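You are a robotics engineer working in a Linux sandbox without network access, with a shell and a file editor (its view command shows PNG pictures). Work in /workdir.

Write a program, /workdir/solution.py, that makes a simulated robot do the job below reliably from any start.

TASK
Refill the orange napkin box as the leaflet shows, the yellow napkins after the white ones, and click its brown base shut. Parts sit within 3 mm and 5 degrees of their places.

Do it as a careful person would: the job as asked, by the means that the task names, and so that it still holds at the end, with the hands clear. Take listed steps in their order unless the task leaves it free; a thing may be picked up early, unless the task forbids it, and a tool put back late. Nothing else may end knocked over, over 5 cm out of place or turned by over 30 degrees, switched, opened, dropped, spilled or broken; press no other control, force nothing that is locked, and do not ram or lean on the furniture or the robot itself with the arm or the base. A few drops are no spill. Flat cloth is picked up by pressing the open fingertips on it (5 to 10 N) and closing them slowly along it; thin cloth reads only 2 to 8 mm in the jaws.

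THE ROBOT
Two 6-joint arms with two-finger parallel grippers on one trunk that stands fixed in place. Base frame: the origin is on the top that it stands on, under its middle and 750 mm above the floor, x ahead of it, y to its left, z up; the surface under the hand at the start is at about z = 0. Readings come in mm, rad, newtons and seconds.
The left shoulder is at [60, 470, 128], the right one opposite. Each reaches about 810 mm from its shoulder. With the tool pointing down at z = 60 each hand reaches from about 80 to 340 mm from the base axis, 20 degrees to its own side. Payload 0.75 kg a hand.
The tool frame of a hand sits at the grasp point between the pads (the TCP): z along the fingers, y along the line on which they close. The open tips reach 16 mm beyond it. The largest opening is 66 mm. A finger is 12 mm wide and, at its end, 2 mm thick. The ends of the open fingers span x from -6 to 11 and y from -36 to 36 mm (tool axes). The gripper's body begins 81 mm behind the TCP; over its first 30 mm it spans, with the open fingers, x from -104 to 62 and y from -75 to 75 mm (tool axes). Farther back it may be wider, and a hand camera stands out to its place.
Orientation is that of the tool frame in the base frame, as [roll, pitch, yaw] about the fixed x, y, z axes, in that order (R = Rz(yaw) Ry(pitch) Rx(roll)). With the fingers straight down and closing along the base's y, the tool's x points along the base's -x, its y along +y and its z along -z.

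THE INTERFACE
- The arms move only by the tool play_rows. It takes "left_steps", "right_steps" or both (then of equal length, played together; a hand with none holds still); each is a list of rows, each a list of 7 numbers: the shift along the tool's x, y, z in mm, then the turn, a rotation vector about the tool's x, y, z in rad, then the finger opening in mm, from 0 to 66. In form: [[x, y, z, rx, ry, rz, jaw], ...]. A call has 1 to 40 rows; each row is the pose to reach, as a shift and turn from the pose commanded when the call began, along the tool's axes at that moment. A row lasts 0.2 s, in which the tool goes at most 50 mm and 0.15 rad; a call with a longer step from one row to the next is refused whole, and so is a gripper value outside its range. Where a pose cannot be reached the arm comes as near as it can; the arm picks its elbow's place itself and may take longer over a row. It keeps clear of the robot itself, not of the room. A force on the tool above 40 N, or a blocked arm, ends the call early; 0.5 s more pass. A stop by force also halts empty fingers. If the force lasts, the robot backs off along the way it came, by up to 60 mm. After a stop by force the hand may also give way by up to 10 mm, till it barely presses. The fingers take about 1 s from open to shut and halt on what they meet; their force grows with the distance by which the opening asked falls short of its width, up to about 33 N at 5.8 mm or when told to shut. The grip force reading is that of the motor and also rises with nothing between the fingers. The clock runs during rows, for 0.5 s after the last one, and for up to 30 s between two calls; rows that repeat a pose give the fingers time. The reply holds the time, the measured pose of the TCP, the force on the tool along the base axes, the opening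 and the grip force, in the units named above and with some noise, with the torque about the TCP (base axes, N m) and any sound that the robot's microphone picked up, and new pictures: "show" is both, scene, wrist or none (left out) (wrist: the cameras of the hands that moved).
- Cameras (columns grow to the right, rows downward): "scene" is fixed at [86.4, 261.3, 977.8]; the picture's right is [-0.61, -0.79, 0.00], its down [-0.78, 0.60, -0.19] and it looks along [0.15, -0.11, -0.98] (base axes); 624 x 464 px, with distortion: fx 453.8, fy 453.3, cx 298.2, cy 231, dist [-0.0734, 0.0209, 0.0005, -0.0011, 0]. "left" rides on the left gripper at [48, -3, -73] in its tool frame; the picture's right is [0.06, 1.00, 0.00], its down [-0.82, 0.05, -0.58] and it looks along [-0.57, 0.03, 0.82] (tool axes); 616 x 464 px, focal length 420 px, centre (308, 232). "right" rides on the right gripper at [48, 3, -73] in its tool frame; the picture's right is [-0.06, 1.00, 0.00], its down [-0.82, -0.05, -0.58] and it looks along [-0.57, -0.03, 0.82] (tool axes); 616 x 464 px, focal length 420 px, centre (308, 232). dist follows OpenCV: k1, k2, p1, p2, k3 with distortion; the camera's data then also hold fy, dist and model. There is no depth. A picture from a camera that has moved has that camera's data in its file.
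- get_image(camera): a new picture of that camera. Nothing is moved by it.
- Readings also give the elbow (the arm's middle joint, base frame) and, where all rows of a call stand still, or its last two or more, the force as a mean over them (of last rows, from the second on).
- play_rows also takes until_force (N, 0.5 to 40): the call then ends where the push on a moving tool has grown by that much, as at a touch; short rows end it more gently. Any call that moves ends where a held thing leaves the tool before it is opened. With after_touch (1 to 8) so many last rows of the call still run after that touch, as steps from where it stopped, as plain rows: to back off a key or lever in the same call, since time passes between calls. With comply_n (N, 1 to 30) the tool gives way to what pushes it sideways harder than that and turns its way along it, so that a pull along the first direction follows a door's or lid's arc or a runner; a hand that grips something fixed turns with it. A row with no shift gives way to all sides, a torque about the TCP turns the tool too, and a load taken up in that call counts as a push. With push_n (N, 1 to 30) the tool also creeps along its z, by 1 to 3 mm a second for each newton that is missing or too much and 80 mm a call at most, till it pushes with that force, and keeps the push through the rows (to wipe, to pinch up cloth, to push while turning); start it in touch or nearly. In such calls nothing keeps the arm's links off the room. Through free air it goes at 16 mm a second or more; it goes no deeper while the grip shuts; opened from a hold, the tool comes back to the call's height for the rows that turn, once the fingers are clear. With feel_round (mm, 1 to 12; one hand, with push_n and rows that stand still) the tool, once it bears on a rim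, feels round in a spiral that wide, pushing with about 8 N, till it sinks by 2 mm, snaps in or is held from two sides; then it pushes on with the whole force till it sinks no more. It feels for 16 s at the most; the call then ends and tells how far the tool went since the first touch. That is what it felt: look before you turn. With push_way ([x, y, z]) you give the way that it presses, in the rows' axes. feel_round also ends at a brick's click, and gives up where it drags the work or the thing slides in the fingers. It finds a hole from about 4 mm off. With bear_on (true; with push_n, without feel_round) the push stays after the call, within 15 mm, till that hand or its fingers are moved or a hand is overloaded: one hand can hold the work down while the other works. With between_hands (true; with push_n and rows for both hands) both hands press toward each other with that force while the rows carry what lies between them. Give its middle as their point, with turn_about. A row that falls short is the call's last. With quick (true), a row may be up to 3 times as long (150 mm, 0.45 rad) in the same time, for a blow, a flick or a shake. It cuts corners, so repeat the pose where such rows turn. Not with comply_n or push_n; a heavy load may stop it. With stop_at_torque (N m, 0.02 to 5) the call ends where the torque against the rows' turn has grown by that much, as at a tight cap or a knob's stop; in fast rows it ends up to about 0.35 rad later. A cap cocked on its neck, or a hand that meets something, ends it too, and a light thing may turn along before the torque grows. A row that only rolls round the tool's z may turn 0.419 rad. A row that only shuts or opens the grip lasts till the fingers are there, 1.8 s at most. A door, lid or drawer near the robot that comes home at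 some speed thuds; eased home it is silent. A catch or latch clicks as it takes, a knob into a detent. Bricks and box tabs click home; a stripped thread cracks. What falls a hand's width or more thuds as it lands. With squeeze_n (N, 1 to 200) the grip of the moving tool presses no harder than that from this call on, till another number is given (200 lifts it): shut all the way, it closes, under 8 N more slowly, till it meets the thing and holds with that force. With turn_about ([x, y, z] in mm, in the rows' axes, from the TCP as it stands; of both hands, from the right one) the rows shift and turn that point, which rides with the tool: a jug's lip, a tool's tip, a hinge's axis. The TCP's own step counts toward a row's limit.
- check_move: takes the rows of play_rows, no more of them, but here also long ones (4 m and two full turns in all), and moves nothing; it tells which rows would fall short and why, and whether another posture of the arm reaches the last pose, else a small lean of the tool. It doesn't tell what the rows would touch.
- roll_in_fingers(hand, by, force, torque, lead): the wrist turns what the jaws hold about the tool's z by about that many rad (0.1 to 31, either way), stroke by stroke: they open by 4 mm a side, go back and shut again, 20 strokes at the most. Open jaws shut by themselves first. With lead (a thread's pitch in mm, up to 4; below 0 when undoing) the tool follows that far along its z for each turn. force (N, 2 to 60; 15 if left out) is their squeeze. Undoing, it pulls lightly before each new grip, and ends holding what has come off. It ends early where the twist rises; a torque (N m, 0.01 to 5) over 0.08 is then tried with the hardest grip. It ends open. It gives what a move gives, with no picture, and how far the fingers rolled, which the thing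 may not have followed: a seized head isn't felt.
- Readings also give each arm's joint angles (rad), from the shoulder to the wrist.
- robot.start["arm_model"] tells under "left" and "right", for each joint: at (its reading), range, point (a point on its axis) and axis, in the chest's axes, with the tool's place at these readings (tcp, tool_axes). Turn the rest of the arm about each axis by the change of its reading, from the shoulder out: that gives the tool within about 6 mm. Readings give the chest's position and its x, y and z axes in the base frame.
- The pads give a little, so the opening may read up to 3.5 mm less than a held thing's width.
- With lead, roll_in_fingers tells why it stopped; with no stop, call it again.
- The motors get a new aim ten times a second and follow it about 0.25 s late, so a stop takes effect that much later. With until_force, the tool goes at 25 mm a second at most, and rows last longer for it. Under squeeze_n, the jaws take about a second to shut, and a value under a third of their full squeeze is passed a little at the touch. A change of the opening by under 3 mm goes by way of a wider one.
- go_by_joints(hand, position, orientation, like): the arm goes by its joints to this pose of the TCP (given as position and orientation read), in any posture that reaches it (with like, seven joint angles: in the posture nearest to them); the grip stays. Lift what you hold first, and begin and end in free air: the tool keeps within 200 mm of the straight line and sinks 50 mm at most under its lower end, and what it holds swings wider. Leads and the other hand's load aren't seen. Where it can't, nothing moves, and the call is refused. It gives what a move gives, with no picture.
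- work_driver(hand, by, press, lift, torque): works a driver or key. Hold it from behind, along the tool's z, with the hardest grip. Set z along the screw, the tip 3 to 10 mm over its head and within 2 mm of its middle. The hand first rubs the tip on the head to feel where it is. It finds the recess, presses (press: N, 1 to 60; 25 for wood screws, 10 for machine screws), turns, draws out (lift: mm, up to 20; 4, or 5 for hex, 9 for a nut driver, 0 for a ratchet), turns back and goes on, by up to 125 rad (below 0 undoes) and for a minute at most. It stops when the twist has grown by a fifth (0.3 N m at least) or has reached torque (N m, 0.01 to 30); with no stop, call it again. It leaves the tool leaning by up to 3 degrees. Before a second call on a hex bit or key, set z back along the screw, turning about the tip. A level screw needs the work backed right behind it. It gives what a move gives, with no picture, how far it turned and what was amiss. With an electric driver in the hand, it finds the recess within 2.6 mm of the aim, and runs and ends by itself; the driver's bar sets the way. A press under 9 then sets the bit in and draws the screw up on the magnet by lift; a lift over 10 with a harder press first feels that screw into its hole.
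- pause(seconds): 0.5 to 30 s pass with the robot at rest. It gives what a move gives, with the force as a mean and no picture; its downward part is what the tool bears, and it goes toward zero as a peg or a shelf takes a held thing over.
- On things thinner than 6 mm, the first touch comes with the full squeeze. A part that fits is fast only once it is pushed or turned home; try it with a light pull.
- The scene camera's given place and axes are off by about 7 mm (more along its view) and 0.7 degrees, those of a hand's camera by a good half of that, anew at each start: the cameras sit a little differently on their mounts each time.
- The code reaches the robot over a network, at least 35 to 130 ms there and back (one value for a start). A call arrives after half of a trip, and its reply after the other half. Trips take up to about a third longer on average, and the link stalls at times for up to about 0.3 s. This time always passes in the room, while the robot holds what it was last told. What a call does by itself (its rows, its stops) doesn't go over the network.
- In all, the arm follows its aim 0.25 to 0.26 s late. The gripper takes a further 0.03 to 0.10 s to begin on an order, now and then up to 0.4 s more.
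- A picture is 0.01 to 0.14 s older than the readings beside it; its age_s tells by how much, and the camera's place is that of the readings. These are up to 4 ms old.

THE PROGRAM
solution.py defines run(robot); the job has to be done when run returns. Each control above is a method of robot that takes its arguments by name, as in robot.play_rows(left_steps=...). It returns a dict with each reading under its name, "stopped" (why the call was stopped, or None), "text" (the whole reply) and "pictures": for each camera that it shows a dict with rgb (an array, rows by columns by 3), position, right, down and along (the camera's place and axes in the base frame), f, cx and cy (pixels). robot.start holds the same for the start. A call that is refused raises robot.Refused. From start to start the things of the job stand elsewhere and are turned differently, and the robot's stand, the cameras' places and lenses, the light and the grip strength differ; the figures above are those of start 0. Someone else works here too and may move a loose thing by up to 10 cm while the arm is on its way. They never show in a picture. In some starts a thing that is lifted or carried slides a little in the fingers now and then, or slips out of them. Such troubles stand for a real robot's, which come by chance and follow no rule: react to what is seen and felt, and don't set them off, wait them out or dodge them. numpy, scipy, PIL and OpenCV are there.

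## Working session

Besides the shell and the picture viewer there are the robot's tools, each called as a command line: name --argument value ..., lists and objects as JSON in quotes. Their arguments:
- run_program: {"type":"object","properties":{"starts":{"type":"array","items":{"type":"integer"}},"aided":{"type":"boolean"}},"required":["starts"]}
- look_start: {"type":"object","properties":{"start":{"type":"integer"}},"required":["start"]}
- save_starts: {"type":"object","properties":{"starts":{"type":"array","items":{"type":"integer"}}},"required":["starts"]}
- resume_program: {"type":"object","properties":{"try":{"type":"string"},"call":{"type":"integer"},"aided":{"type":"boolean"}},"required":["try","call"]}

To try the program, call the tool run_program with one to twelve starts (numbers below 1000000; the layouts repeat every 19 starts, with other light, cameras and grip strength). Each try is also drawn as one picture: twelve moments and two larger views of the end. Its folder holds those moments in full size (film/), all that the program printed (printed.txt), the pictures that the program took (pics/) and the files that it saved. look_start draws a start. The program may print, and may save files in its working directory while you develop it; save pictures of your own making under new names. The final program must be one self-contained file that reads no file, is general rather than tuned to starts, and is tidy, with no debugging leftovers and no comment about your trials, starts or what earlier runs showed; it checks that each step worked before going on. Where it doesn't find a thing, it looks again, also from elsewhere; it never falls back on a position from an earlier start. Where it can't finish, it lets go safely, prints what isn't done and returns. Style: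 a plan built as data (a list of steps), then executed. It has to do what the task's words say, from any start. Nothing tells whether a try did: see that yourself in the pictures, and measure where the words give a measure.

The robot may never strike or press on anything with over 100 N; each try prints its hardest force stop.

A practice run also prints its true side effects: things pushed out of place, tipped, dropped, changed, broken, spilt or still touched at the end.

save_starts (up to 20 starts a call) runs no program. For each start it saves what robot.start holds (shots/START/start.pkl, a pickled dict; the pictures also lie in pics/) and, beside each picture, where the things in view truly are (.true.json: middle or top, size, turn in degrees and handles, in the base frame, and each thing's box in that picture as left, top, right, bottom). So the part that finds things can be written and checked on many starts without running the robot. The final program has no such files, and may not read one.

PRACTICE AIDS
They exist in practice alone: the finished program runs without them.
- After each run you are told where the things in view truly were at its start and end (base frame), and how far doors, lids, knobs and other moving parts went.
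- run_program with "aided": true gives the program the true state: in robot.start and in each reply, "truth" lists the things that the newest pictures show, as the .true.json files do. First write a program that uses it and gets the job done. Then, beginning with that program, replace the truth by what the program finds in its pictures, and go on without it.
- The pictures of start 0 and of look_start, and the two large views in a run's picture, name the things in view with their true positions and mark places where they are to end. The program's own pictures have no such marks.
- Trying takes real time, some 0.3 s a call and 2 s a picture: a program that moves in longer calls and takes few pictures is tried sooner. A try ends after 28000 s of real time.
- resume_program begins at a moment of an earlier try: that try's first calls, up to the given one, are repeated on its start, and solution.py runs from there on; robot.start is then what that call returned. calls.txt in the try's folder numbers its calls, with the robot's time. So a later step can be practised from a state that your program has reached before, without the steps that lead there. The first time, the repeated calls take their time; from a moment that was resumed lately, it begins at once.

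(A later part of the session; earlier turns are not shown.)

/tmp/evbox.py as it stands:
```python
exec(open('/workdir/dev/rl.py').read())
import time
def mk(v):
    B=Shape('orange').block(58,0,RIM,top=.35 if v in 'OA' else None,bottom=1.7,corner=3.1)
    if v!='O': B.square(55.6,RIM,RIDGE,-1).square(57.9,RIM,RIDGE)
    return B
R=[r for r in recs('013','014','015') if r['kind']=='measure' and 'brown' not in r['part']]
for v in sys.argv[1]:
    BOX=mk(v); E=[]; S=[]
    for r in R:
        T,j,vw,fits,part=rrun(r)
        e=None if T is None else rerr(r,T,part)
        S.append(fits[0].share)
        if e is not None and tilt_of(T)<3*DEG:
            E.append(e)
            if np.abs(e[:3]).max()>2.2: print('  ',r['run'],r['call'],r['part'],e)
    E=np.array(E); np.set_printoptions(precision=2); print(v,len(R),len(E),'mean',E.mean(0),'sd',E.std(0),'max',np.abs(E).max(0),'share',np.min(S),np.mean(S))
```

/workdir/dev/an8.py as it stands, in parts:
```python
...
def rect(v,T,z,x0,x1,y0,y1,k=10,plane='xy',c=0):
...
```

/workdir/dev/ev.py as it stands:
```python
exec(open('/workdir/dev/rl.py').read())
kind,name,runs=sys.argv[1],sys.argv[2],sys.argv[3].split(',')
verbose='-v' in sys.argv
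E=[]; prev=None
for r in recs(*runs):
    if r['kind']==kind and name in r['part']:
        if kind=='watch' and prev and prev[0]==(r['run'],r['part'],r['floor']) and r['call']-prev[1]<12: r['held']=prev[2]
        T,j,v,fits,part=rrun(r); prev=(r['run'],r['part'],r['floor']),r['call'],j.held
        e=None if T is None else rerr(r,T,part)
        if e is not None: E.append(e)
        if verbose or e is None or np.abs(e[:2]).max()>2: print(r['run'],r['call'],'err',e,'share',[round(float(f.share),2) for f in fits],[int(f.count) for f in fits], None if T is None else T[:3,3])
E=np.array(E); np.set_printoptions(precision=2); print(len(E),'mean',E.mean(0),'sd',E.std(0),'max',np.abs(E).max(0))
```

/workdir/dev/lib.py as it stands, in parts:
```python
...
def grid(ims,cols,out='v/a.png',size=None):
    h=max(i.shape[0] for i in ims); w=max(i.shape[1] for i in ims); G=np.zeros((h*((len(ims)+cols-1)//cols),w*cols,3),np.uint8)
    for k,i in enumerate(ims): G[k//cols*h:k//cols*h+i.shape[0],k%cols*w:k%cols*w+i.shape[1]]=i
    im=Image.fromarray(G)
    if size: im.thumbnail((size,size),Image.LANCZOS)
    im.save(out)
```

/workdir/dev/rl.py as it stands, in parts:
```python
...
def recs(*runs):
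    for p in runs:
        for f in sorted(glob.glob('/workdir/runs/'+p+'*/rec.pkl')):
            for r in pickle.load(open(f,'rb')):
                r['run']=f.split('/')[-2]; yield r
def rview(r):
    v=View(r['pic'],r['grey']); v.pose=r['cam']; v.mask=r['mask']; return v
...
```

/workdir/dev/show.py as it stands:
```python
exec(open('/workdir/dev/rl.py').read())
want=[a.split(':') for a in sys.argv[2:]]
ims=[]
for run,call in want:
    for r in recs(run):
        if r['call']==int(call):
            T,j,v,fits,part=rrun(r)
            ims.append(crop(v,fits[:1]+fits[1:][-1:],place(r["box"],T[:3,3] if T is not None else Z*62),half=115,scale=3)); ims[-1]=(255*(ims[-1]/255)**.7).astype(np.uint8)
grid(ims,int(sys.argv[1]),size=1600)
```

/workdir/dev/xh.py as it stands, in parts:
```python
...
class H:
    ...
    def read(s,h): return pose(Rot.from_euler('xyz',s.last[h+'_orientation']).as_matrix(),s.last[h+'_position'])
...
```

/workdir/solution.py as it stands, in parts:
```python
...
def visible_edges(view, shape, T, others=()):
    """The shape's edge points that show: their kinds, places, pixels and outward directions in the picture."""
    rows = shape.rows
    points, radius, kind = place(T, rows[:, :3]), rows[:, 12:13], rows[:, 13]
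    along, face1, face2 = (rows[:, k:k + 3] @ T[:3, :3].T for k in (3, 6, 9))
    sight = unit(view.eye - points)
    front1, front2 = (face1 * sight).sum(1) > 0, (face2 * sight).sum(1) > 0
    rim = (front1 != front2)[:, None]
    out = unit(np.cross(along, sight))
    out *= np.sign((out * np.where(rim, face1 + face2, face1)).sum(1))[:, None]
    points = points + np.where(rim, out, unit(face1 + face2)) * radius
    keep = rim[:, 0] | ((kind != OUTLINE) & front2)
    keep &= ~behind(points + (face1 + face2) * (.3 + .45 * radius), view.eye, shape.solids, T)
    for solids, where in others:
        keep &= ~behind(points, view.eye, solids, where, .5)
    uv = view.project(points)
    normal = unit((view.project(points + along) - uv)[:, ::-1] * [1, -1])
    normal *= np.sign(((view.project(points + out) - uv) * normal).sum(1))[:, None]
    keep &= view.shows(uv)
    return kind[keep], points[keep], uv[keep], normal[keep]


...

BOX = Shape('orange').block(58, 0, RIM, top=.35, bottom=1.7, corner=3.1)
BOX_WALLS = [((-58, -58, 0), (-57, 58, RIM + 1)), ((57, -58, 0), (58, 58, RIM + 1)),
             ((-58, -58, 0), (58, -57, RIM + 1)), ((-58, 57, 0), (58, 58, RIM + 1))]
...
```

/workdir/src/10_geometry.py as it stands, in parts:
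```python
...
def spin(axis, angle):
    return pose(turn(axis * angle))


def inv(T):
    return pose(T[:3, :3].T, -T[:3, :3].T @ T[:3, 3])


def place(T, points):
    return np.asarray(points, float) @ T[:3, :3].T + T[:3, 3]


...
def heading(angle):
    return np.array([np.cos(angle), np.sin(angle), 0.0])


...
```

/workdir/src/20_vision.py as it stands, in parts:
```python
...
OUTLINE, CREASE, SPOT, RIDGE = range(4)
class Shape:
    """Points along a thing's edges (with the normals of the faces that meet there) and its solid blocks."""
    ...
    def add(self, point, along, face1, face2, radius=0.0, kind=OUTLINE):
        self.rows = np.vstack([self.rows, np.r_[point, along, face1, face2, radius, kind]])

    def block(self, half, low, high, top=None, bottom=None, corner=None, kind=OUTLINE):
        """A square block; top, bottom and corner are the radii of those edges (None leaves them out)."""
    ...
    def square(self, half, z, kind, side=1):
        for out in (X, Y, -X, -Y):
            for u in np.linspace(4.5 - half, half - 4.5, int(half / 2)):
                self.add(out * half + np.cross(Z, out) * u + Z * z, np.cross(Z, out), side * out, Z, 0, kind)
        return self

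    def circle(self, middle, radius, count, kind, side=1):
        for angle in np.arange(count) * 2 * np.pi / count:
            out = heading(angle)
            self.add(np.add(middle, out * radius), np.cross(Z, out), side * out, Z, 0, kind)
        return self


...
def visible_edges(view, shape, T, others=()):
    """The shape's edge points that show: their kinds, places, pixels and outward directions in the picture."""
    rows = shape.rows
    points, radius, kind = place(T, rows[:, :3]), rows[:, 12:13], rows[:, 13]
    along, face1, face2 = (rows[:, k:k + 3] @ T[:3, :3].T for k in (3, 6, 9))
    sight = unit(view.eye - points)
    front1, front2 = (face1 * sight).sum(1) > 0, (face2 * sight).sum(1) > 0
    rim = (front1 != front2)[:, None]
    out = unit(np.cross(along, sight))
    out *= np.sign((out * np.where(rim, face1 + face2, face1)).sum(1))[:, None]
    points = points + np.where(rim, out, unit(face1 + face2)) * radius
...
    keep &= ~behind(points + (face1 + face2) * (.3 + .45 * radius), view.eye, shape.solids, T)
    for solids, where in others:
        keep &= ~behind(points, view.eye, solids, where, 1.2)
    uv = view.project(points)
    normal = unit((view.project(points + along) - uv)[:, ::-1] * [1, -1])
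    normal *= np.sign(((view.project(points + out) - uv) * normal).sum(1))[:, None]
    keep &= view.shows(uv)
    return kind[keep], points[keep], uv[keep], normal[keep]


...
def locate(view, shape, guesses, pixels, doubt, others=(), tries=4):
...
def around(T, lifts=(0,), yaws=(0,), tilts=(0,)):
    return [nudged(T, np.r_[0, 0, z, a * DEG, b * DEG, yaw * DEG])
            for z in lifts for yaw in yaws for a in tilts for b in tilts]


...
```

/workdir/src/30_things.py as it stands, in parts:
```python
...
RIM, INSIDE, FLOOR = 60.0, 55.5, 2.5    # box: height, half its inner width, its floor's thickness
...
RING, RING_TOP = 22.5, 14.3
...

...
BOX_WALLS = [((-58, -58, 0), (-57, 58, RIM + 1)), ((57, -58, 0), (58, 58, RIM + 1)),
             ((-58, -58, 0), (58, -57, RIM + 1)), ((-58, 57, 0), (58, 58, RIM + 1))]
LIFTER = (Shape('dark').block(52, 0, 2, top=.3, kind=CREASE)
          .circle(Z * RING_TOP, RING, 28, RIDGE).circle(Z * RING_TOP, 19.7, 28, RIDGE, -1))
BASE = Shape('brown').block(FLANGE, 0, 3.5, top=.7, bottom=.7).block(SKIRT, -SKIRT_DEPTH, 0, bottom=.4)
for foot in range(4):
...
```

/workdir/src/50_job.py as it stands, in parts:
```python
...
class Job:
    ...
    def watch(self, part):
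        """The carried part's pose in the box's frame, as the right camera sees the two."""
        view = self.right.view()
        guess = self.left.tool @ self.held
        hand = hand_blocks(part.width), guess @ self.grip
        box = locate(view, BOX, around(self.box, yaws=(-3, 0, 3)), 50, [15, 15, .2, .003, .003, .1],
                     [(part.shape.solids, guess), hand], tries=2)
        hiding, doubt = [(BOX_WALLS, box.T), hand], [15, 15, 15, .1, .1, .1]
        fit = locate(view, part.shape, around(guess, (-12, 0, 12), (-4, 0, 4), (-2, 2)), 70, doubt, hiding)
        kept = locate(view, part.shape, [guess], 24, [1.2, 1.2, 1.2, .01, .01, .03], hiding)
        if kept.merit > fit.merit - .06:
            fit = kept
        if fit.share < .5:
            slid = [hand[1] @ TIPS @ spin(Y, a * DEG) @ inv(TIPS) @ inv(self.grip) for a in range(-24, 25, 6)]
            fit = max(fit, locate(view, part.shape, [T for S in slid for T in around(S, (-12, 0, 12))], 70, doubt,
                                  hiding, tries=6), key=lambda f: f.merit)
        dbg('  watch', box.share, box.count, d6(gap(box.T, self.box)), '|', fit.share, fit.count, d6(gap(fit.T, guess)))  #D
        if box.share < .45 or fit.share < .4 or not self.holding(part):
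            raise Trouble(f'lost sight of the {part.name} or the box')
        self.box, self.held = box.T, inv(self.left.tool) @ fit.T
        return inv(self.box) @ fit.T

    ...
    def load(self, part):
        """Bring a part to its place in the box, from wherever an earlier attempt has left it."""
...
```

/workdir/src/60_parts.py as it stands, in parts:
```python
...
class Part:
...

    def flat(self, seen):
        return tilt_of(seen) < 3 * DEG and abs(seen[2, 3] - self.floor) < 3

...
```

```bash
cd /workdir && grep -n "def square" -A5 src/20_vision.py && python3 - <<'E'
p='src/20_vision.py'; s=open(p).read()
s=s.replace("    keep = rim[:, 0] | ((kind != OUTLINE) & front2)\n","    keep = np.where(kind == RIDGE, front1 & front2, rim[:, 0] | ((kind != OUTLINE) & front2))\n")
open(p,'w').write(s)
p='src/30_things.py'; s=open(p).read()
s=s.replace("BOX = Shape('orange').block(58, 0, RIM, top=.35, bottom=1.7, corner=3.1)\n","BOX = (Shape('orange').block(58, 0, RIM, top=.35, bottom=1.7, corner=3.1)\n       .square(55.6, RIM, RIDGE, -1).square(57.9, RIM, RIDGE))\n")
open(p,'w').write(s)
E
(python3 /tmp/evbox.py A > /tmp/o1.txt &) ; python3 dev/ev.py watch lifter 013,014,015 -v; sleep 20; cat /tmp/o1.txt
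```

```text
125:    def square(self, half, z, kind, side=1):
126-        for out in (X, Y, -X, -Y):
127-            for u in np.linspace(4.5 - half, half - 4.5, int(half / 2)):
128-                self.add(out * half + np.cross(Z, out) * u + Z * z, np.cross(Z, out), side * out, Z, 0, kind)
129-        return self
130-
013_start1 134 err [ 1.3 -1.8  0.5  0.7] share [0.74, 0.9, 0.67] [122, 77, 59] [ 0.6  6.1 82.3]
013_start1 136 err [ 1.6 -1.3  0.5  0.4] share [0.8, 0.92, 0.91] [116, 71, 70] [ 0.7 -1.7 68.4]
013_start1 138 err [ 1.4 -0.6  0.9 -0.6] share [0.78, 0.89, 0.89] [112, 70, 70] [ 1.1 -3.8 66.8]
013_start1 140 err [ 1.7 -1.8  1.7 -0.2] share [0.78, 0.89, 0.74] [122, 59, 43] [  3.5 -10.   58.6]
013_start1 146 err [ 0.9 -2.6  1.  -0.5] share [0.77, 0.75, 0.75] [139, 16, 16] [ 1.2 -3.5 46.8]
013_start1 150 err [ 1.  -2.6  0.8 -0.8] share [0.72, 0.91, 0.88] [90, 71, 69] [  8.3 -11.4  61.6]
013_start1 156 err [-1.3 -0.2 -0.5  0.2] share [0.76, 0.82, 0.66] [137, 20, 15] [-0.2 -1.  44.3]
013_start2 178 err [-0.7  0.5 -0.8  0.2] share [1.0, 0.89, 0.6] [117, 97, 67] [-11.6  -7.8  86. ]
013_start2 180 err [-0.7  0.1 -0.7 -0.4] share [0.84, 0.75, 0.75] [143, 84, 83] [ 2.3 -0.8 65.2]
013_start2 182 err [ 1.5  0.4  1.3 -1.2] share [0.96, 0.74, 0.65] [159, 80, 70] [-3.  -0.4 65.1]
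013_start2 184 err [-0.5  0.4  0.  -0.3] share [0.98, 0.78, 0.78] [181, 83, 83] [-1.2 -0.5 59.9]
013_start2 186 err [-0.1  0.6  0.4 -0. ] share [0.92, 0.85, 0.82] [137, 94, 90] [ 1.1  0.7 67.2]
013_start2 188 err [-0.5  1.  -0.  -0.7] share [0.98, 0.91, 0.91] [167, 97, 97] [-3.   1.5 62.8]
013_start2 206 err [ 1.7  0.1  0.4 -0.4] share [0.71, 0.74, 0.47] [110, 86, 53] [18.2  9.4 75.2]
013_start2 208 err [ 1.7 -0.3  0.   0.4] share [0.91, 0.89, 0.86] [132, 85, 82] [ 2.2  0.5 64.9]
013_start2 210 err [1.6 0.4 0.3 0.1] share [0.91, 0.81, 0.8] [177, 54, 51] [ 1.5  0.4 45.1]
014_start10 141 err [-3.4  0.2 -2.3  0.5] share [0.9, 0.88, 0.83] [144, 91, 86] [-0.  -5.  94.6]
014_start10 143 err [-1.   0.9 -0.3 -0.4] share [0.82, 0.82, 0.78] [120, 83, 79] [-1.1  0.9 68.5]
014_start10 145 err [-1.3  0.7 -2.   0.6] share [0.86, 0.72, 0.64] [167, 47, 42] [ 0.9  0.4 42.9]
015_start6 145 err [-2.5 -0.4 -1.9  0.2] share [0.74, 0.85, 0.84] [88, 97, 96] [ 2.6 -1.6 85. ]
015_start6 147 err [-1.9  0.1 -1.7 -0.9] share [0.7, 0.87, 0.86] [110, 98, 95] [ 1.1 -0.8 66.2]
015_start6 149 err [-1.5 -0.2 -0.6 -0.7] share [0.94, 0.85, 0.85] [178, 65, 63] [ 0.7 -0.5 46.2]
015_start8 150 err [-0.8 -0.7 -1.  -0.2] share [0.72, 0.86, 0.77] [117, 72, 63] [ 3.1 -0.4 87.8]
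015_start8 152 err [-1.2 -0.4 -0.8 -0.7] share [0.81, 0.71, 0.75] [119, 57, 58] [ 0.7  0.7 68. ]
015_start8 154 err [ 0.1 -1.1 -0.6 -0.8] share [0.85, 0.97, 0.91] [155, 22, 22] [ 2.   0.1 46.2]
015_start8 159 err [0.1 1.1 1.1 0. ] share [0.81, 0.94, 0.66] [105, 77, 42] [ 9.3 16.4 62. ]
015_start8 162 err [0.6 1.4 0.7 0.2] share [0.66, 0.88, 0.87] [95, 70, 69] [ 9.6 19.7 83.6]
015_start8 164 err [-0.4  0.4  0.5 -0.6] share [0.86, 0.74, 0.72] [127, 56, 55] [-0.2 -0.6 68.3]
015_start8 166 err [0.2 0.6 0.9 0.3] share [0.87, 0.82, 0.81] [156, 19, 19] [ 2.2  0.8 44.8]
015_start8 170 err [ 1.1  1.9  1.4 -0. ] share [0.83, 0.91, 0.54] [106, 73, 38] [ 9.  17.2 62.3]
015_start8 173 err [0.5 1.4 0.4 0.7] share [0.66, 0.82, 0.78] [93, 64, 61] [10.3 17.9 81.3]
015_start8 175 err [-0.3  1.2  0.7 -0.1] share [0.85, 0.73, 0.69] [125, 57, 53] [-0.1  0.3 69.5]
015_start8 194 err [-1.3 -0.5 -1.6 -0.5] share [0.79, 0.87, 0.77] [130, 71, 66] [-0.3 -1.4 88.3]
015_start8 196 err [-0.5  1.4  0.   0.6] share [0.85, 0.8, 0.69] [122, 66, 54] [ 0.6  2.6 64.9]
015_start8 198 err [-0.1  1.6  0.1  0.2] share [0.82, 0.84, 0.78] [119, 64, 61] [ 0.   1.7 66. ]
015_start8 200 err [-1.2  1.2 -0.4  0.4] share [0.83, 0.87, 0.83] [151, 27, 20] [ 0.7  0.4 49.4]
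015_start9 143 err [ 2.5  1.1  0.8 -0.2] share [0.96, 0.84, 0.77] [155, 77, 70] [ 0.7  1.5 91.6]
015_start9 145 err [1.  0.5 1.  0.8] share [0.97, 0.83, 0.85] [143, 74, 75] [-1.2 -1.1 65.8]
015_start9 147 err [-1.2 -2.8 -3.8  2.8] share [0.96, 0.9, 0.75] [179, 25, 22] [-1.9 -2.8 41. ]
015_start9 151 err [2.  1.9 1.3 0.7] share [0.74, 0.8, 0.77] [117, 76, 44] [ 8.  10.4 62.2]
015_start9 154 err [1.5 1.1 0.6 0.8] share [0.73, 0.76, 0.78] [104, 70, 72] [10.8 11.1 78.5]
015_start9 156 err [ 0.8  1.4  0.8 -0.7] share [0.98, 0.84, 0.86] [144, 71, 74] [-1.7 -1.3 66.6]
015_start9 158 err [ 1.1  0.6  1.4 -0.7] share [0.9, 0.81, 0.74] [170, 21, 22] [-1.1 -0.  47.2]
015_start9 164 err [ 2.   1.2  1.5 -0.7] share [0.85, 0.87, 0.84] [112, 75, 72] [ 7.2  7.4 61.4]
015_start9 167 err [0.  0.8 0.8 0.3] share [0.77, 0.82, 0.75] [111, 72, 64] [ 5.8  3.8 71.7]
015_start9 169 err [ 0.5  0.8  0.9 -0.9] share [0.97, 0.83, 0.85] [142, 74, 75] [ 0.3 -0.2 64.7]
015_start9 186 err [ 0.3 -0.  -0.7 -0.1] share [0.77, 0.83, 0.76] [123, 88, 81] [ 6.6  1.9 82.2]
015_start9 188 err [-1.1  0.6 -0.2  0.3] share [0.91, 0.88, 0.82] [137, 84, 80] [ 0.1  1.4 69.7]
015_start9 190 err None share [0.91, 0.8, 0.46] [176, 30, 29] [-13.9   5.3  32. ]
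015_start9 194 err [ 1.9  1.   0.6 -0.8] share [0.77, 0.82, 0.37] [152, 86, 23] [11.3 -4.6 61.4]
015_start9 197 err [ 1.  -0.9  0.4  0.5] share [0.69, 0.8, 0.78] [100, 82, 81] [15.5 -6.3 81.2]
015_start9 199 err [-0.1  0.2 -0.4 -0.5] share [0.94, 0.87, 0.88] [136, 82, 83] [-2.9  1.5 64.4]
015_start9 201 err [-0.3  0.9 -1.4  0.4] share [0.93, 0.85, 0.8] [137, 82, 77] [-0.3  0.9 68.5]
015_start9 203 err None share [0.89, 0.77, 0.26] [171, 29, 17] [-11.    5.3  34.3]
015_start9 208 err [0.2 0.1 0.8 0.5] share [0.77, 0.82, 0.41] [152, 87, 27] [10.5 -4.8 60.7]
015_start9 211 err [ 0.7 -0.2  0.2  0.9] share [0.7, 0.71, 0.8] [100, 66, 75] [13.3 -3.5 78. ]
015_start9 213 err [-1.3  0.2 -0.5 -0. ] share [0.93, 0.82, 0.83] [134, 77, 78] [ 0.6 -0.2 64.4]
015_start9 215 err [-0.1  0.6 -0.3 -0.3] share [0.93, 0.77, 0.75] [137, 73, 71] [-0.3 -0.5 68.6]
015_start9 232 err [ 0.3 -0.4 -1.1 -0.3] share [0.93, 0.85, 0.84] [146, 88, 87] [ 1.5  1.4 85.7]
015_start9 234 err [-1.  -0.1 -0.  -0.6] share [0.93, 0.8, 0.82] [136, 76, 78] [ 0.2  0.6 66.8]
015_start9 236 err None share [0.91, 0.84, 0.53] [177, 32, 34] [-14.4   5.3  33.4]
015_start9 241 err [ 0.5 -0.4  0.3 -0.2] share [0.78, 0.82, 0.26] [156, 86, 19] [11.1 -4.4 61.1]
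015_start9 244 err [ 0.3 -0.1 -0.   0. ] share [0.79, 0.81, 0.82] [94, 78, 78] [13.2 -7.6 79.8]
015_start9 246 err [-1.2 -0.5 -0.7 -0.5] share [0.93, 0.85, 0.77] [136, 82, 75] [-1.3 -0.6 63.2]
015_start9 248 err [-1.9  0.1 -1.   0.6] share [0.82, 0.74, 0.77] [119, 72, 74] [ 1.9 -1.6 68.9]
015_start9 250 err [-1.6 -0.1 -1.3 -0.9] share [0.93, 0.84, 0.84] [137, 81, 81] [-1.3  1.8 66.6]
015_start9 252 err [-2.2  0.2 -1.1  0.4] share [0.89, 0.81, 0.82] [130, 79, 79] [ 1.   0.7 66.7]
015_start9 254 err None share [0.9, 0.82, 0.52] [175, 31, 35] [-9.8  4.9 37.8]
015_start9 259 err [0.3 0.4 0.6 0.2] share [0.67, 0.81, 0.4] [131, 83, 27] [10.5 -5.5 60.5]
015_start9 262 err [-0.1 -0.  -0.9 -0.4] share [0.68, 0.84, 0.84] [98, 80, 80] [10.9 -6.  79. ]
015_start9 264 err [-1.4 -0.1 -1.3 -0.3] share [0.94, 0.82, 0.85] [136, 78, 81] [-0.5 -0.3 63.6]
015_start9 266 err [-1.7  0.1 -1.2 -0.7] share [0.88, 0.75, 0.75] [127, 73, 71] [ 1.3 -0.4 67.7]
68 mean [-0.04  0.16 -0.08 -0.06] sd [1.25 0.99 1.04 0.63] max [3.39 2.85 3.84 2.81]
```

```bash
cd /workdir && cat /tmp/o1.txt; cat > /tmp/rib.py <<'E'
exec(open('/workdir/dev/rl.py').read())
ims=[]
for r in recs('015_start9','015_start6','015_start8','013_start2'):
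    if r['kind']=='pick' and 'lifter' in r['part'] and r['run'] not in [i[0] for i in ims]:
        v=rview(r)
        fit=locate(v,LIFTER,around(r['source'],(-5,0,5),(-3,0,3)),50,[15,15,6,.05,.05,.1])
        print(r['run'],fit.share,place(inv(fit.T),v.eye))
        ims.append((r['run'],rect(v,fit.T@spin(Z,np.pi/4),2,-78,78,-78,78,5)))
grid([i[1] for i in ims],2)
E
python3 /tmp/rib.py
```

```text
   013_start1 170 lifter plate [ 1.1 -1.7  2.3  0.2]
   014_start10 149 lifter plate [3.4 1.8 2.6 0.9]
A 160 85 mean [ 0.03 -0.1   0.58  0.13] sd [0.69 0.53 0.33 0.15] max [3.36 1.8  2.58 0.93] share 0.5374823 0.7782393
015_start9 0.83477527 [-133.4   -5.6  118.9]
015_start6 0.8396947 [-132.3   -7.6  127.7]
015_start8 0.8744048 [-128.6    0.7  116.5]
```

View /workdir/v/a.png

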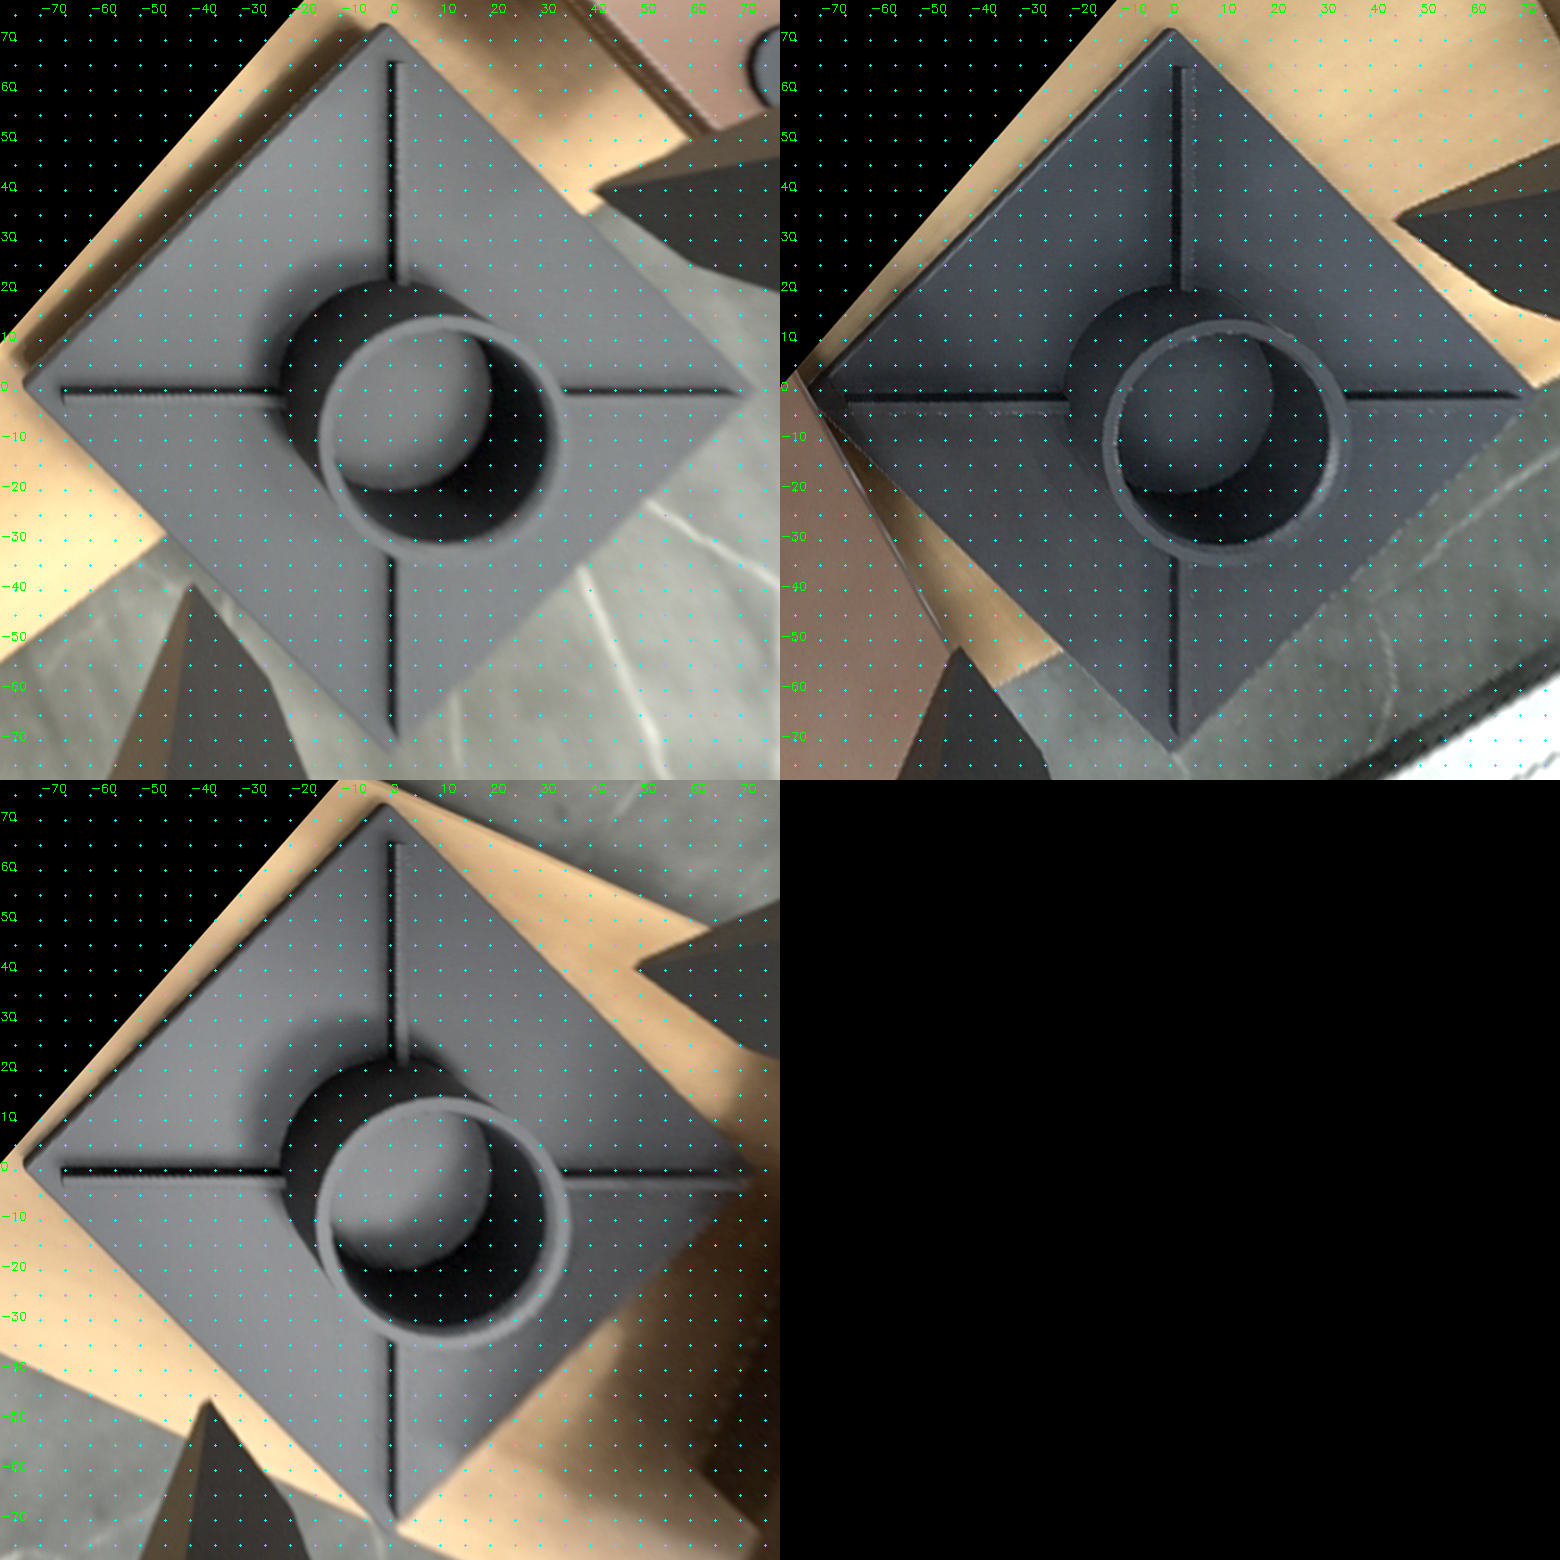

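```bash
cd /workdir && python3 - <<'E'
p='src/20_vision.py'; s=open(p).read()
old=s[s.index("    def square(self"):s.index("    def circle(self")]
s=s.replace(old,'''    def ridges(self, out, spots, z, side=1, yaw=0.0):
        """Four straight ridges, a quarter turn apart, that far out from the middle."""
        for quarter in range(4):
            way = heading(yaw + quarter * np.pi / 2)
            for u in spots:
                self.add(way * out + np.cross(Z, way) * u + Z * z, np.cross(Z, way), side * way, Z, 0, RIDGE)
        return self

''')
open(p,'w').write(s)
p='src/30_things.py'; s=open(p).read()
s=s.replace("       .square(55.6, RIM, RIDGE, -1).square(57.9, RIM, RIDGE))","       .ridges(55.6, range(-52, 53, 4), RIM, -1).ridges(57.9, range(-52, 53, 4), RIM))")
s=s.replace("""          .circle(Z * RING_TOP, RING, 28, RIDGE).circle(Z * RING_TOP, 19.7, 28, RIDGE, -1))
""","""          .circle(Z * RING_TOP, RING, 36, RIDGE).circle(Z * RING_TOP, 19.7, 36, RIDGE, -1)
          .ridges(.8, range(27, 64, 4), 5, 1, np.pi / 4).ridges(-.8, range(27, 64, 4), 5, -1, np.pi / 4)
          .block(18, 2, RING_TOP - .5))
""")
open(p,'w').write(s)
p='src/50_job.py'; s=open(p).read()
s=s.replace("""        if kept.merit > fit.merit - .06:
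""","""        if kept.merit > fit.merit - .06 or not part.possible(inv(box.T) @ fit.T):
""")
open(p,'w').write(s)
p='src/60_parts.py'; s=open(p).read()
s=s.replace("""    def flat(self, seen):""","""    def possible(self, seen):
        \"\"\"Whether the part can be there without sticking in the box's walls or in what lies below it.\"\"\"
        sunk = np.array([p for p in place(seen, self.corners) if p[2] < RIM - 5]).reshape(-1, 3)
        return (np.abs(sunk[:, :2]) < INSIDE + 4).all() and (sunk[:, 2] > self.floor - 15 + 10 * (self.floor < RIM)).all()

    def flat(self, seen):""")
s=s.replace("(sunk[:, 2] > self.floor - 15 + 10 * (self.floor < RIM)).all()","(sunk[:, 2] > self.floor + self.corners[0][2] - 5).all()")
open(p,'w').write(s)
E
(python3 dev/ev.py measure lifter 013,014,015 -v > /tmp/o1.txt &) ; python3 dev/ev.py watch lifter 013,014,015 -v | awk '{z=$NF+0; if (z<55 || /mean/) print}' ; cat /tmp/o1.txt
```

```text
013_start1 138 err [ 0.7  0.4  0.1 -0.7] share [0.76, 0.88, 0.86] [108, 99, 96] [ 0.4 -2.7 66. ]
013_start1 146 err [ 1.7 -3.4  2.2 -0. ] share [0.78, 0.85, 0.79] [139, 41, 40] [ 2.1 -4.5 48. ]
013_start1 156 err [ 1.  -3.5  2.3 -0.4] share [0.76, 0.78, 0.71] [136, 39, 37] [ 2.3 -4.3 47.2]
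013_start2 178 err [-0.8  0.5 -0.9  0.2] share [1.0, 0.87, 0.57] [116, 122, 82] [-11.7  -7.8  86. ]
013_start2 210 err [ 0.3  0.4  0.  -0.6] share [0.9, 0.8, 0.81] [175, 72, 75] [ 0.2  0.4 44.9]
014_start10 145 err [-0.2  0.7  0.1 -0.6] share [0.86, 0.69, 0.69] [166, 63, 63] [ 2.1  0.6 44.9]
015_start6 149 err [-1.6 -0.2 -0.7 -0.7] share [0.94, 0.85, 0.85] [177, 85, 85] [ 0.6 -0.5 46.2]
015_start8 154 err [ 0.5 -1.2 -0.2  0.3] share [0.85, 0.93, 0.89] [154, 50, 50] [ 2.5  0.1 46.7]
015_start8 166 err [-1.4 -3.1 -1.9  1.3] share [0.9, 0.86, 0.81] [159, 32, 43] [ 0.5 -3.  41.9]
015_start8 200 err [-1.5 -0.8 -1.5  0.6] share [0.81, 0.93, 0.75] [146, 50, 42] [ 0.4 -1.6 48.3]
015_start9 147 err [2.1 0.9 0.8 0.3] share [0.96, 0.74, 0.72] [178, 41, 42] [ 1.2  1.1 45.7]
015_start9 158 err [-4.2 -4.7 -5.3 -0.4] share [0.92, 0.92, 0.76] [171, 55, 45] [-6.3 -5.4 40.5]
015_start9 164 err [ 2.1  1.5  2.1 -0.3] share [0.72, 0.83, 0.5] [133, 100, 45] [ 7.3  7.7 62. ]
015_start9 190 err [-1.5  0.1 -1.  -0.6] share [0.91, 0.79, 0.51] [175, 50, 47] [-0.5 -0.  43.9]
015_start9 199 err [-0.4  0.3 -0.8 -0.6] share [0.93, 0.88, 0.89] [135, 105, 107] [-3.2  1.7 64. ]
015_start9 203 err [-0.6  0.5 -1.1  0.1] share [0.88, 0.79, 0.52] [169, 50, 47] [ 1.3  0.2 45.8]
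015_start9 236 err [-1.  -0.  -0.5 -0.7] share [0.91, 0.86, 0.55] [175, 55, 52] [-1.  -0.1 45.3]
015_start9 254 err [-1.3 -0.2 -1.4  0.2] share [0.89, 0.64, 0.63] [173, 54, 60] [ 1.8  0.3 48.4]
72 mean [-0.31  0.08 -0.24 -0.07] sd [1.42 1.38 1.34 0.59] max [4.21 4.69 5.33 1.34]
013_start1 160 err [-0.2 -0.9  0.6  0.1] share [0.87, 0.78, 0.78] [219, 94, 94] [ 1.  -1.7 44.5]
013_start1 170 err [-0.1  0.2  0.7  0.3] share [0.89, 0.81] [225, 106] [-2.1 -0.3 44.6]
013_start1 178 err [-0.1  0.1  0.7  0.3] share [0.84, 0.84] [210, 104] [-1.8  2.8 44.6]
013_start1 185 err [ 0.1 -0.1  0.7  0.2] share [0.85, 0.79, 0.78] [214, 94, 94] [-1.9 -0.5 44.5]
013_start2 214 err [0.6 0.1 0.7 0.1] share [0.95, 0.86] [238, 126] [ 0.6  0.1 44.5]
014_start10 149 err [1.5 0.9 1.2 0.6] share [0.89, 0.74, 0.78] [224, 106, 111] [ 3.4  1.7 45. ]
014_start10 159 err [0.5 0.4 0.7 0.1] share [0.87, 0.76, 0.77] [218, 110, 112] [ 0.5  0.4 44.5]
015_start6 153 err [-0.2 -0.3  0.5  0.1] share [0.98, 0.86] [246, 123] [ 2.  -0.6 44.4]
8 mean [0.27 0.04 0.72 0.24] sd [0.56 0.48 0.18 0.16] max [1.53 0.89 1.16 0.61]
```

```bash
cd /workdir && sed -i 's/half=115,scale=3/half=int(os.environ.get("HALF",115)),scale=int(os.environ.get("SC",3))/; 1a import os' dev/show.py && HALF=100 SC=4 python3 dev/show.py 2 013_start1:146 015_start8:166 015_start9:158 015_start9:190
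```

```text
(no output)
```

View /workdir/v/a.png

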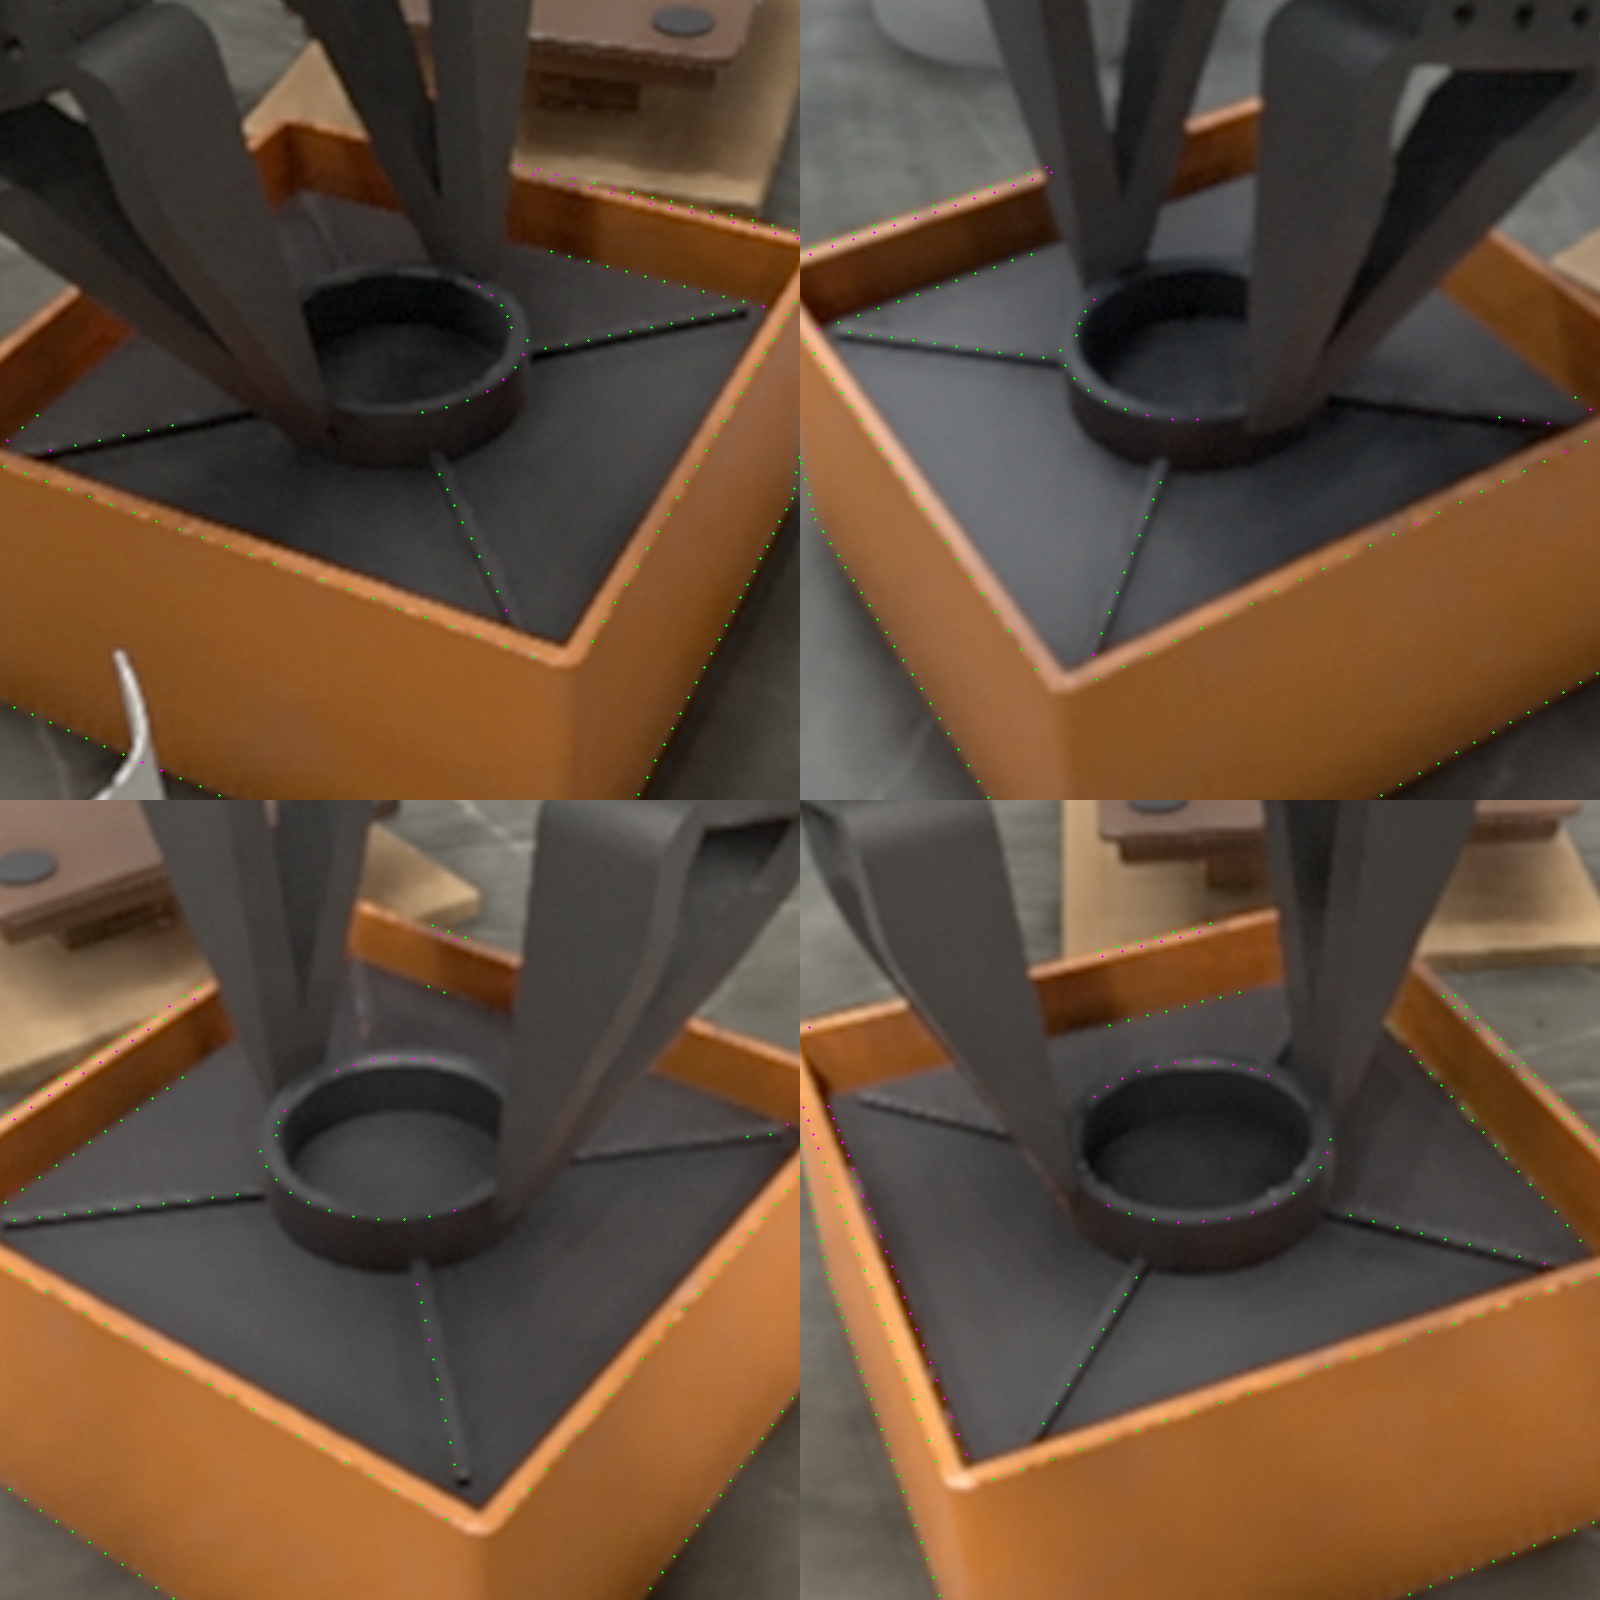

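```bash
cd /workdir && cat dev/sl.sh; dev/sl.sh 015_start8 194 215 | cut -c1-260; python3 - <<'E'
import pickle
s,log=pickle.load(open('/workdir/runs/015_start8/log.pkl','rb'))
for i in range(198,len(log)):
    n,k,r=log[i]
    print(i+1,n,[x for x in k],r['time_s'],r.get('left_grip_width'),r.get('left_gripper_force'),r['stopped'])
    if i>212: break
E
```

```text
#!/bin/bash
sed -e 's/\[ */[/g' -e 's/  */ /g' /workdir/runs/$1*/dbg.txt | awk -F'[][]' -v a=$2 -v b=$3 '$2>=a && $2<=b' | grep -v -E "${4:-route|truth}" | cut -c1-${5:-150}
[194] watch 0.95 95.14 [0.3 -0.6 -0.1] [0. -0. -0.2] | 0.81 77.35 [-0.8 1. -2.6] [1.3 0.2 -7.3]
[195] settled left [0.7 0.5 -3.7] [0.3 -0. -0.1]
[196] watch 0.97 87.34 [-0.1 -0.1 -0.1] [0. -0. -0.] | 0.67 61.19 [0. 0.1 -0.2] [-0.3 -0.1 0.5]
[196] steer miss [-0.9 0.7 -3.9] [0.1 0. 0.4]
[197] settled left [0.5 1.3 -2.5] [0.6 -0.1 -0.1]
[198] watch 0.97 87.5 [-0. -0.1 -0.1] [0. -0. 0.] | 0.81 75.64 [-0.1 -1. 0.2] [-1.3 -0.4 0.6]
[198] steer miss [-0.6 0.4 -2.2] [0.5 -0.6 0.5]
[199] moved left [-0.9 -0.7 3.6] [-0.2 -0. 0.2]
[200] watch 0.94 102.57 [0. -0. -0.1] [0. -0.1 -0. ] | 0.91 53.95 [-3.2 2.8 -2.4] [1.6 0.9 0.4]
[200] rest miss [-1.6 -4.2 1.4] [-1.1 1.2 0.5]
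[201] TEXT ['stopped in row 7 (left hand): the held thing left the tool; the commanded pose is now the measured one']
[201] TROUBLE the left arm was stopped: stopped in row 7 (left hand): the held thing left the tool; the commanded pose is now the measured one
[202] TEXT ['stopped (left hand): the held thing left the tool; the commanded pose is now the measured one']
[202] swing right [32. 14. 84. 18. 90. -115.] [1. -0. -5.1 -1.1 2.5 0.7] 363.3
[202] TROUBLE the right arm was stopped: stopped (left hand): the held thing left the tool; the commanded pose is now the measured one
[203] swing right [32. 14. 84. 18. 90. -115.] [0. 0. 0. 0. 0. 0.] 364.1
[204] swing left [73. 46. 45. 0. 75. -13.] [-0.2 -0.8 1.2 3.6 1.5 -0.2] 364.9
[205] moved left [-0.6 -0.3 6. ] [-0.5 0. 0.1]
199 play_rows ['left_steps'] 359.7 42.4 29.1 NoneTraceback (most recent call last):
  File "<stdin>", line 5, in <module>
KeyError: 'time_s'
```

```bash
cd /workdir && python3 - <<'E'
import pickle
s,log=pickle.load(open('/workdir/runs/015_start8/log.pkl','rb'))
for i in range(196,len(log)):
    n,k,r=log[i]
    t=[(x['centre'],x['tilt']) for x in r.get('truth') or [] if 'lifter' in x['name']]
    print(i+1,n,[x for x in k][:1],r.get('time_s'),r.get('left_position'),r.get('left_grip_width'),r.get('left_gripper_force'),r.get('left_contact_force'),(r.get('stopped') or '')[:30],t)
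E
ls runs/015_start8 | head -30 | tr '\n' ' '; grep -l "left the tool" runs/*/dbg.txt
```

```text
197 play_rows ['left_steps'] 357.2 [237.6, -106.1, 88.6] 42.4 28.6 [-2.3, 8.8, -3.1]  [([235.0, -108.0, 73.0], 1)]
198 get_image ['camera'] None None None None None  [([235.0, -108.0, 73.0], 1)]
199 play_rows ['left_steps'] 359.7 [236.5, -107.6, 72.0] 42.4 29.1 [0.5, 0.2, -0.4]  [([234.0, -109.0, 56.0], 1)]
200 get_image ['camera'] None None None None None  [([234.0, -110.0, 57.0], 1)]
201 play_rows ['left_steps'] 362.6 [239.5, -110.6, 92.6] 0.1 17.0 [2.4, -9.9, 2.8] stopped in row 7 (left hand):  [([237.0, -110.0, 51.0], 0)]
202 go_by_joints ['hand'] 363.3 [239.6, -110.9, 90.9] 0.1 16.8 [2.0, -9.3, 2.3] stopped (left hand): the held  [([237.0, -110.0, 51.0], 0)]
203 go_by_joints ['hand'] 364.1 [239.6, -110.8, 90.7] 0.1 17.1 [3.8, -8.3, 2.7]  [([237.0, -110.0, 51.0], 0)]
204 go_by_joints ['hand'] 364.9 [238.8, -110.3, 92.6] 0.1 17.0 [-0.4, 4.6, -0.7]  [([237.0, -110.0, 51.0], 0)]
205 play_rows ['left_steps'] 367.9 [238.2, -110.6, 171.0] 0.1 17.5 [-0.3, -2.4, 0.5]  [([237.0, -110.0, 51.0], 0)]
calls.txt dbg.txt film film.png fit_001_c000.jpg fit_002_c000.jpg fit_003_c000.jpg fit_004_c000.jpg fit_005_c005.jpg fit_006_c008.jpg fit_007_c011.jpg fit_008_c016.jpg fit_009_c019.jpg fit_010_c027.jpg fit_011_c029.jpg fit_012_c031.jpg fit_013_c035.jpg fit_014_c039.jpg fit_015_c045.jpg fit_016_c050.jpg fit_017_c060.jpg fit_018_c064.jpg fit_019_c067.jpg fit_020_c070.jpg fit_021_c078.jpg fit_022_c080.jpg fit_023_c082.jpg fit_024_c087.jpg fit_025_c092.jpg fit_026_c102.jpg runs/015_start8/dbg.txt
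```

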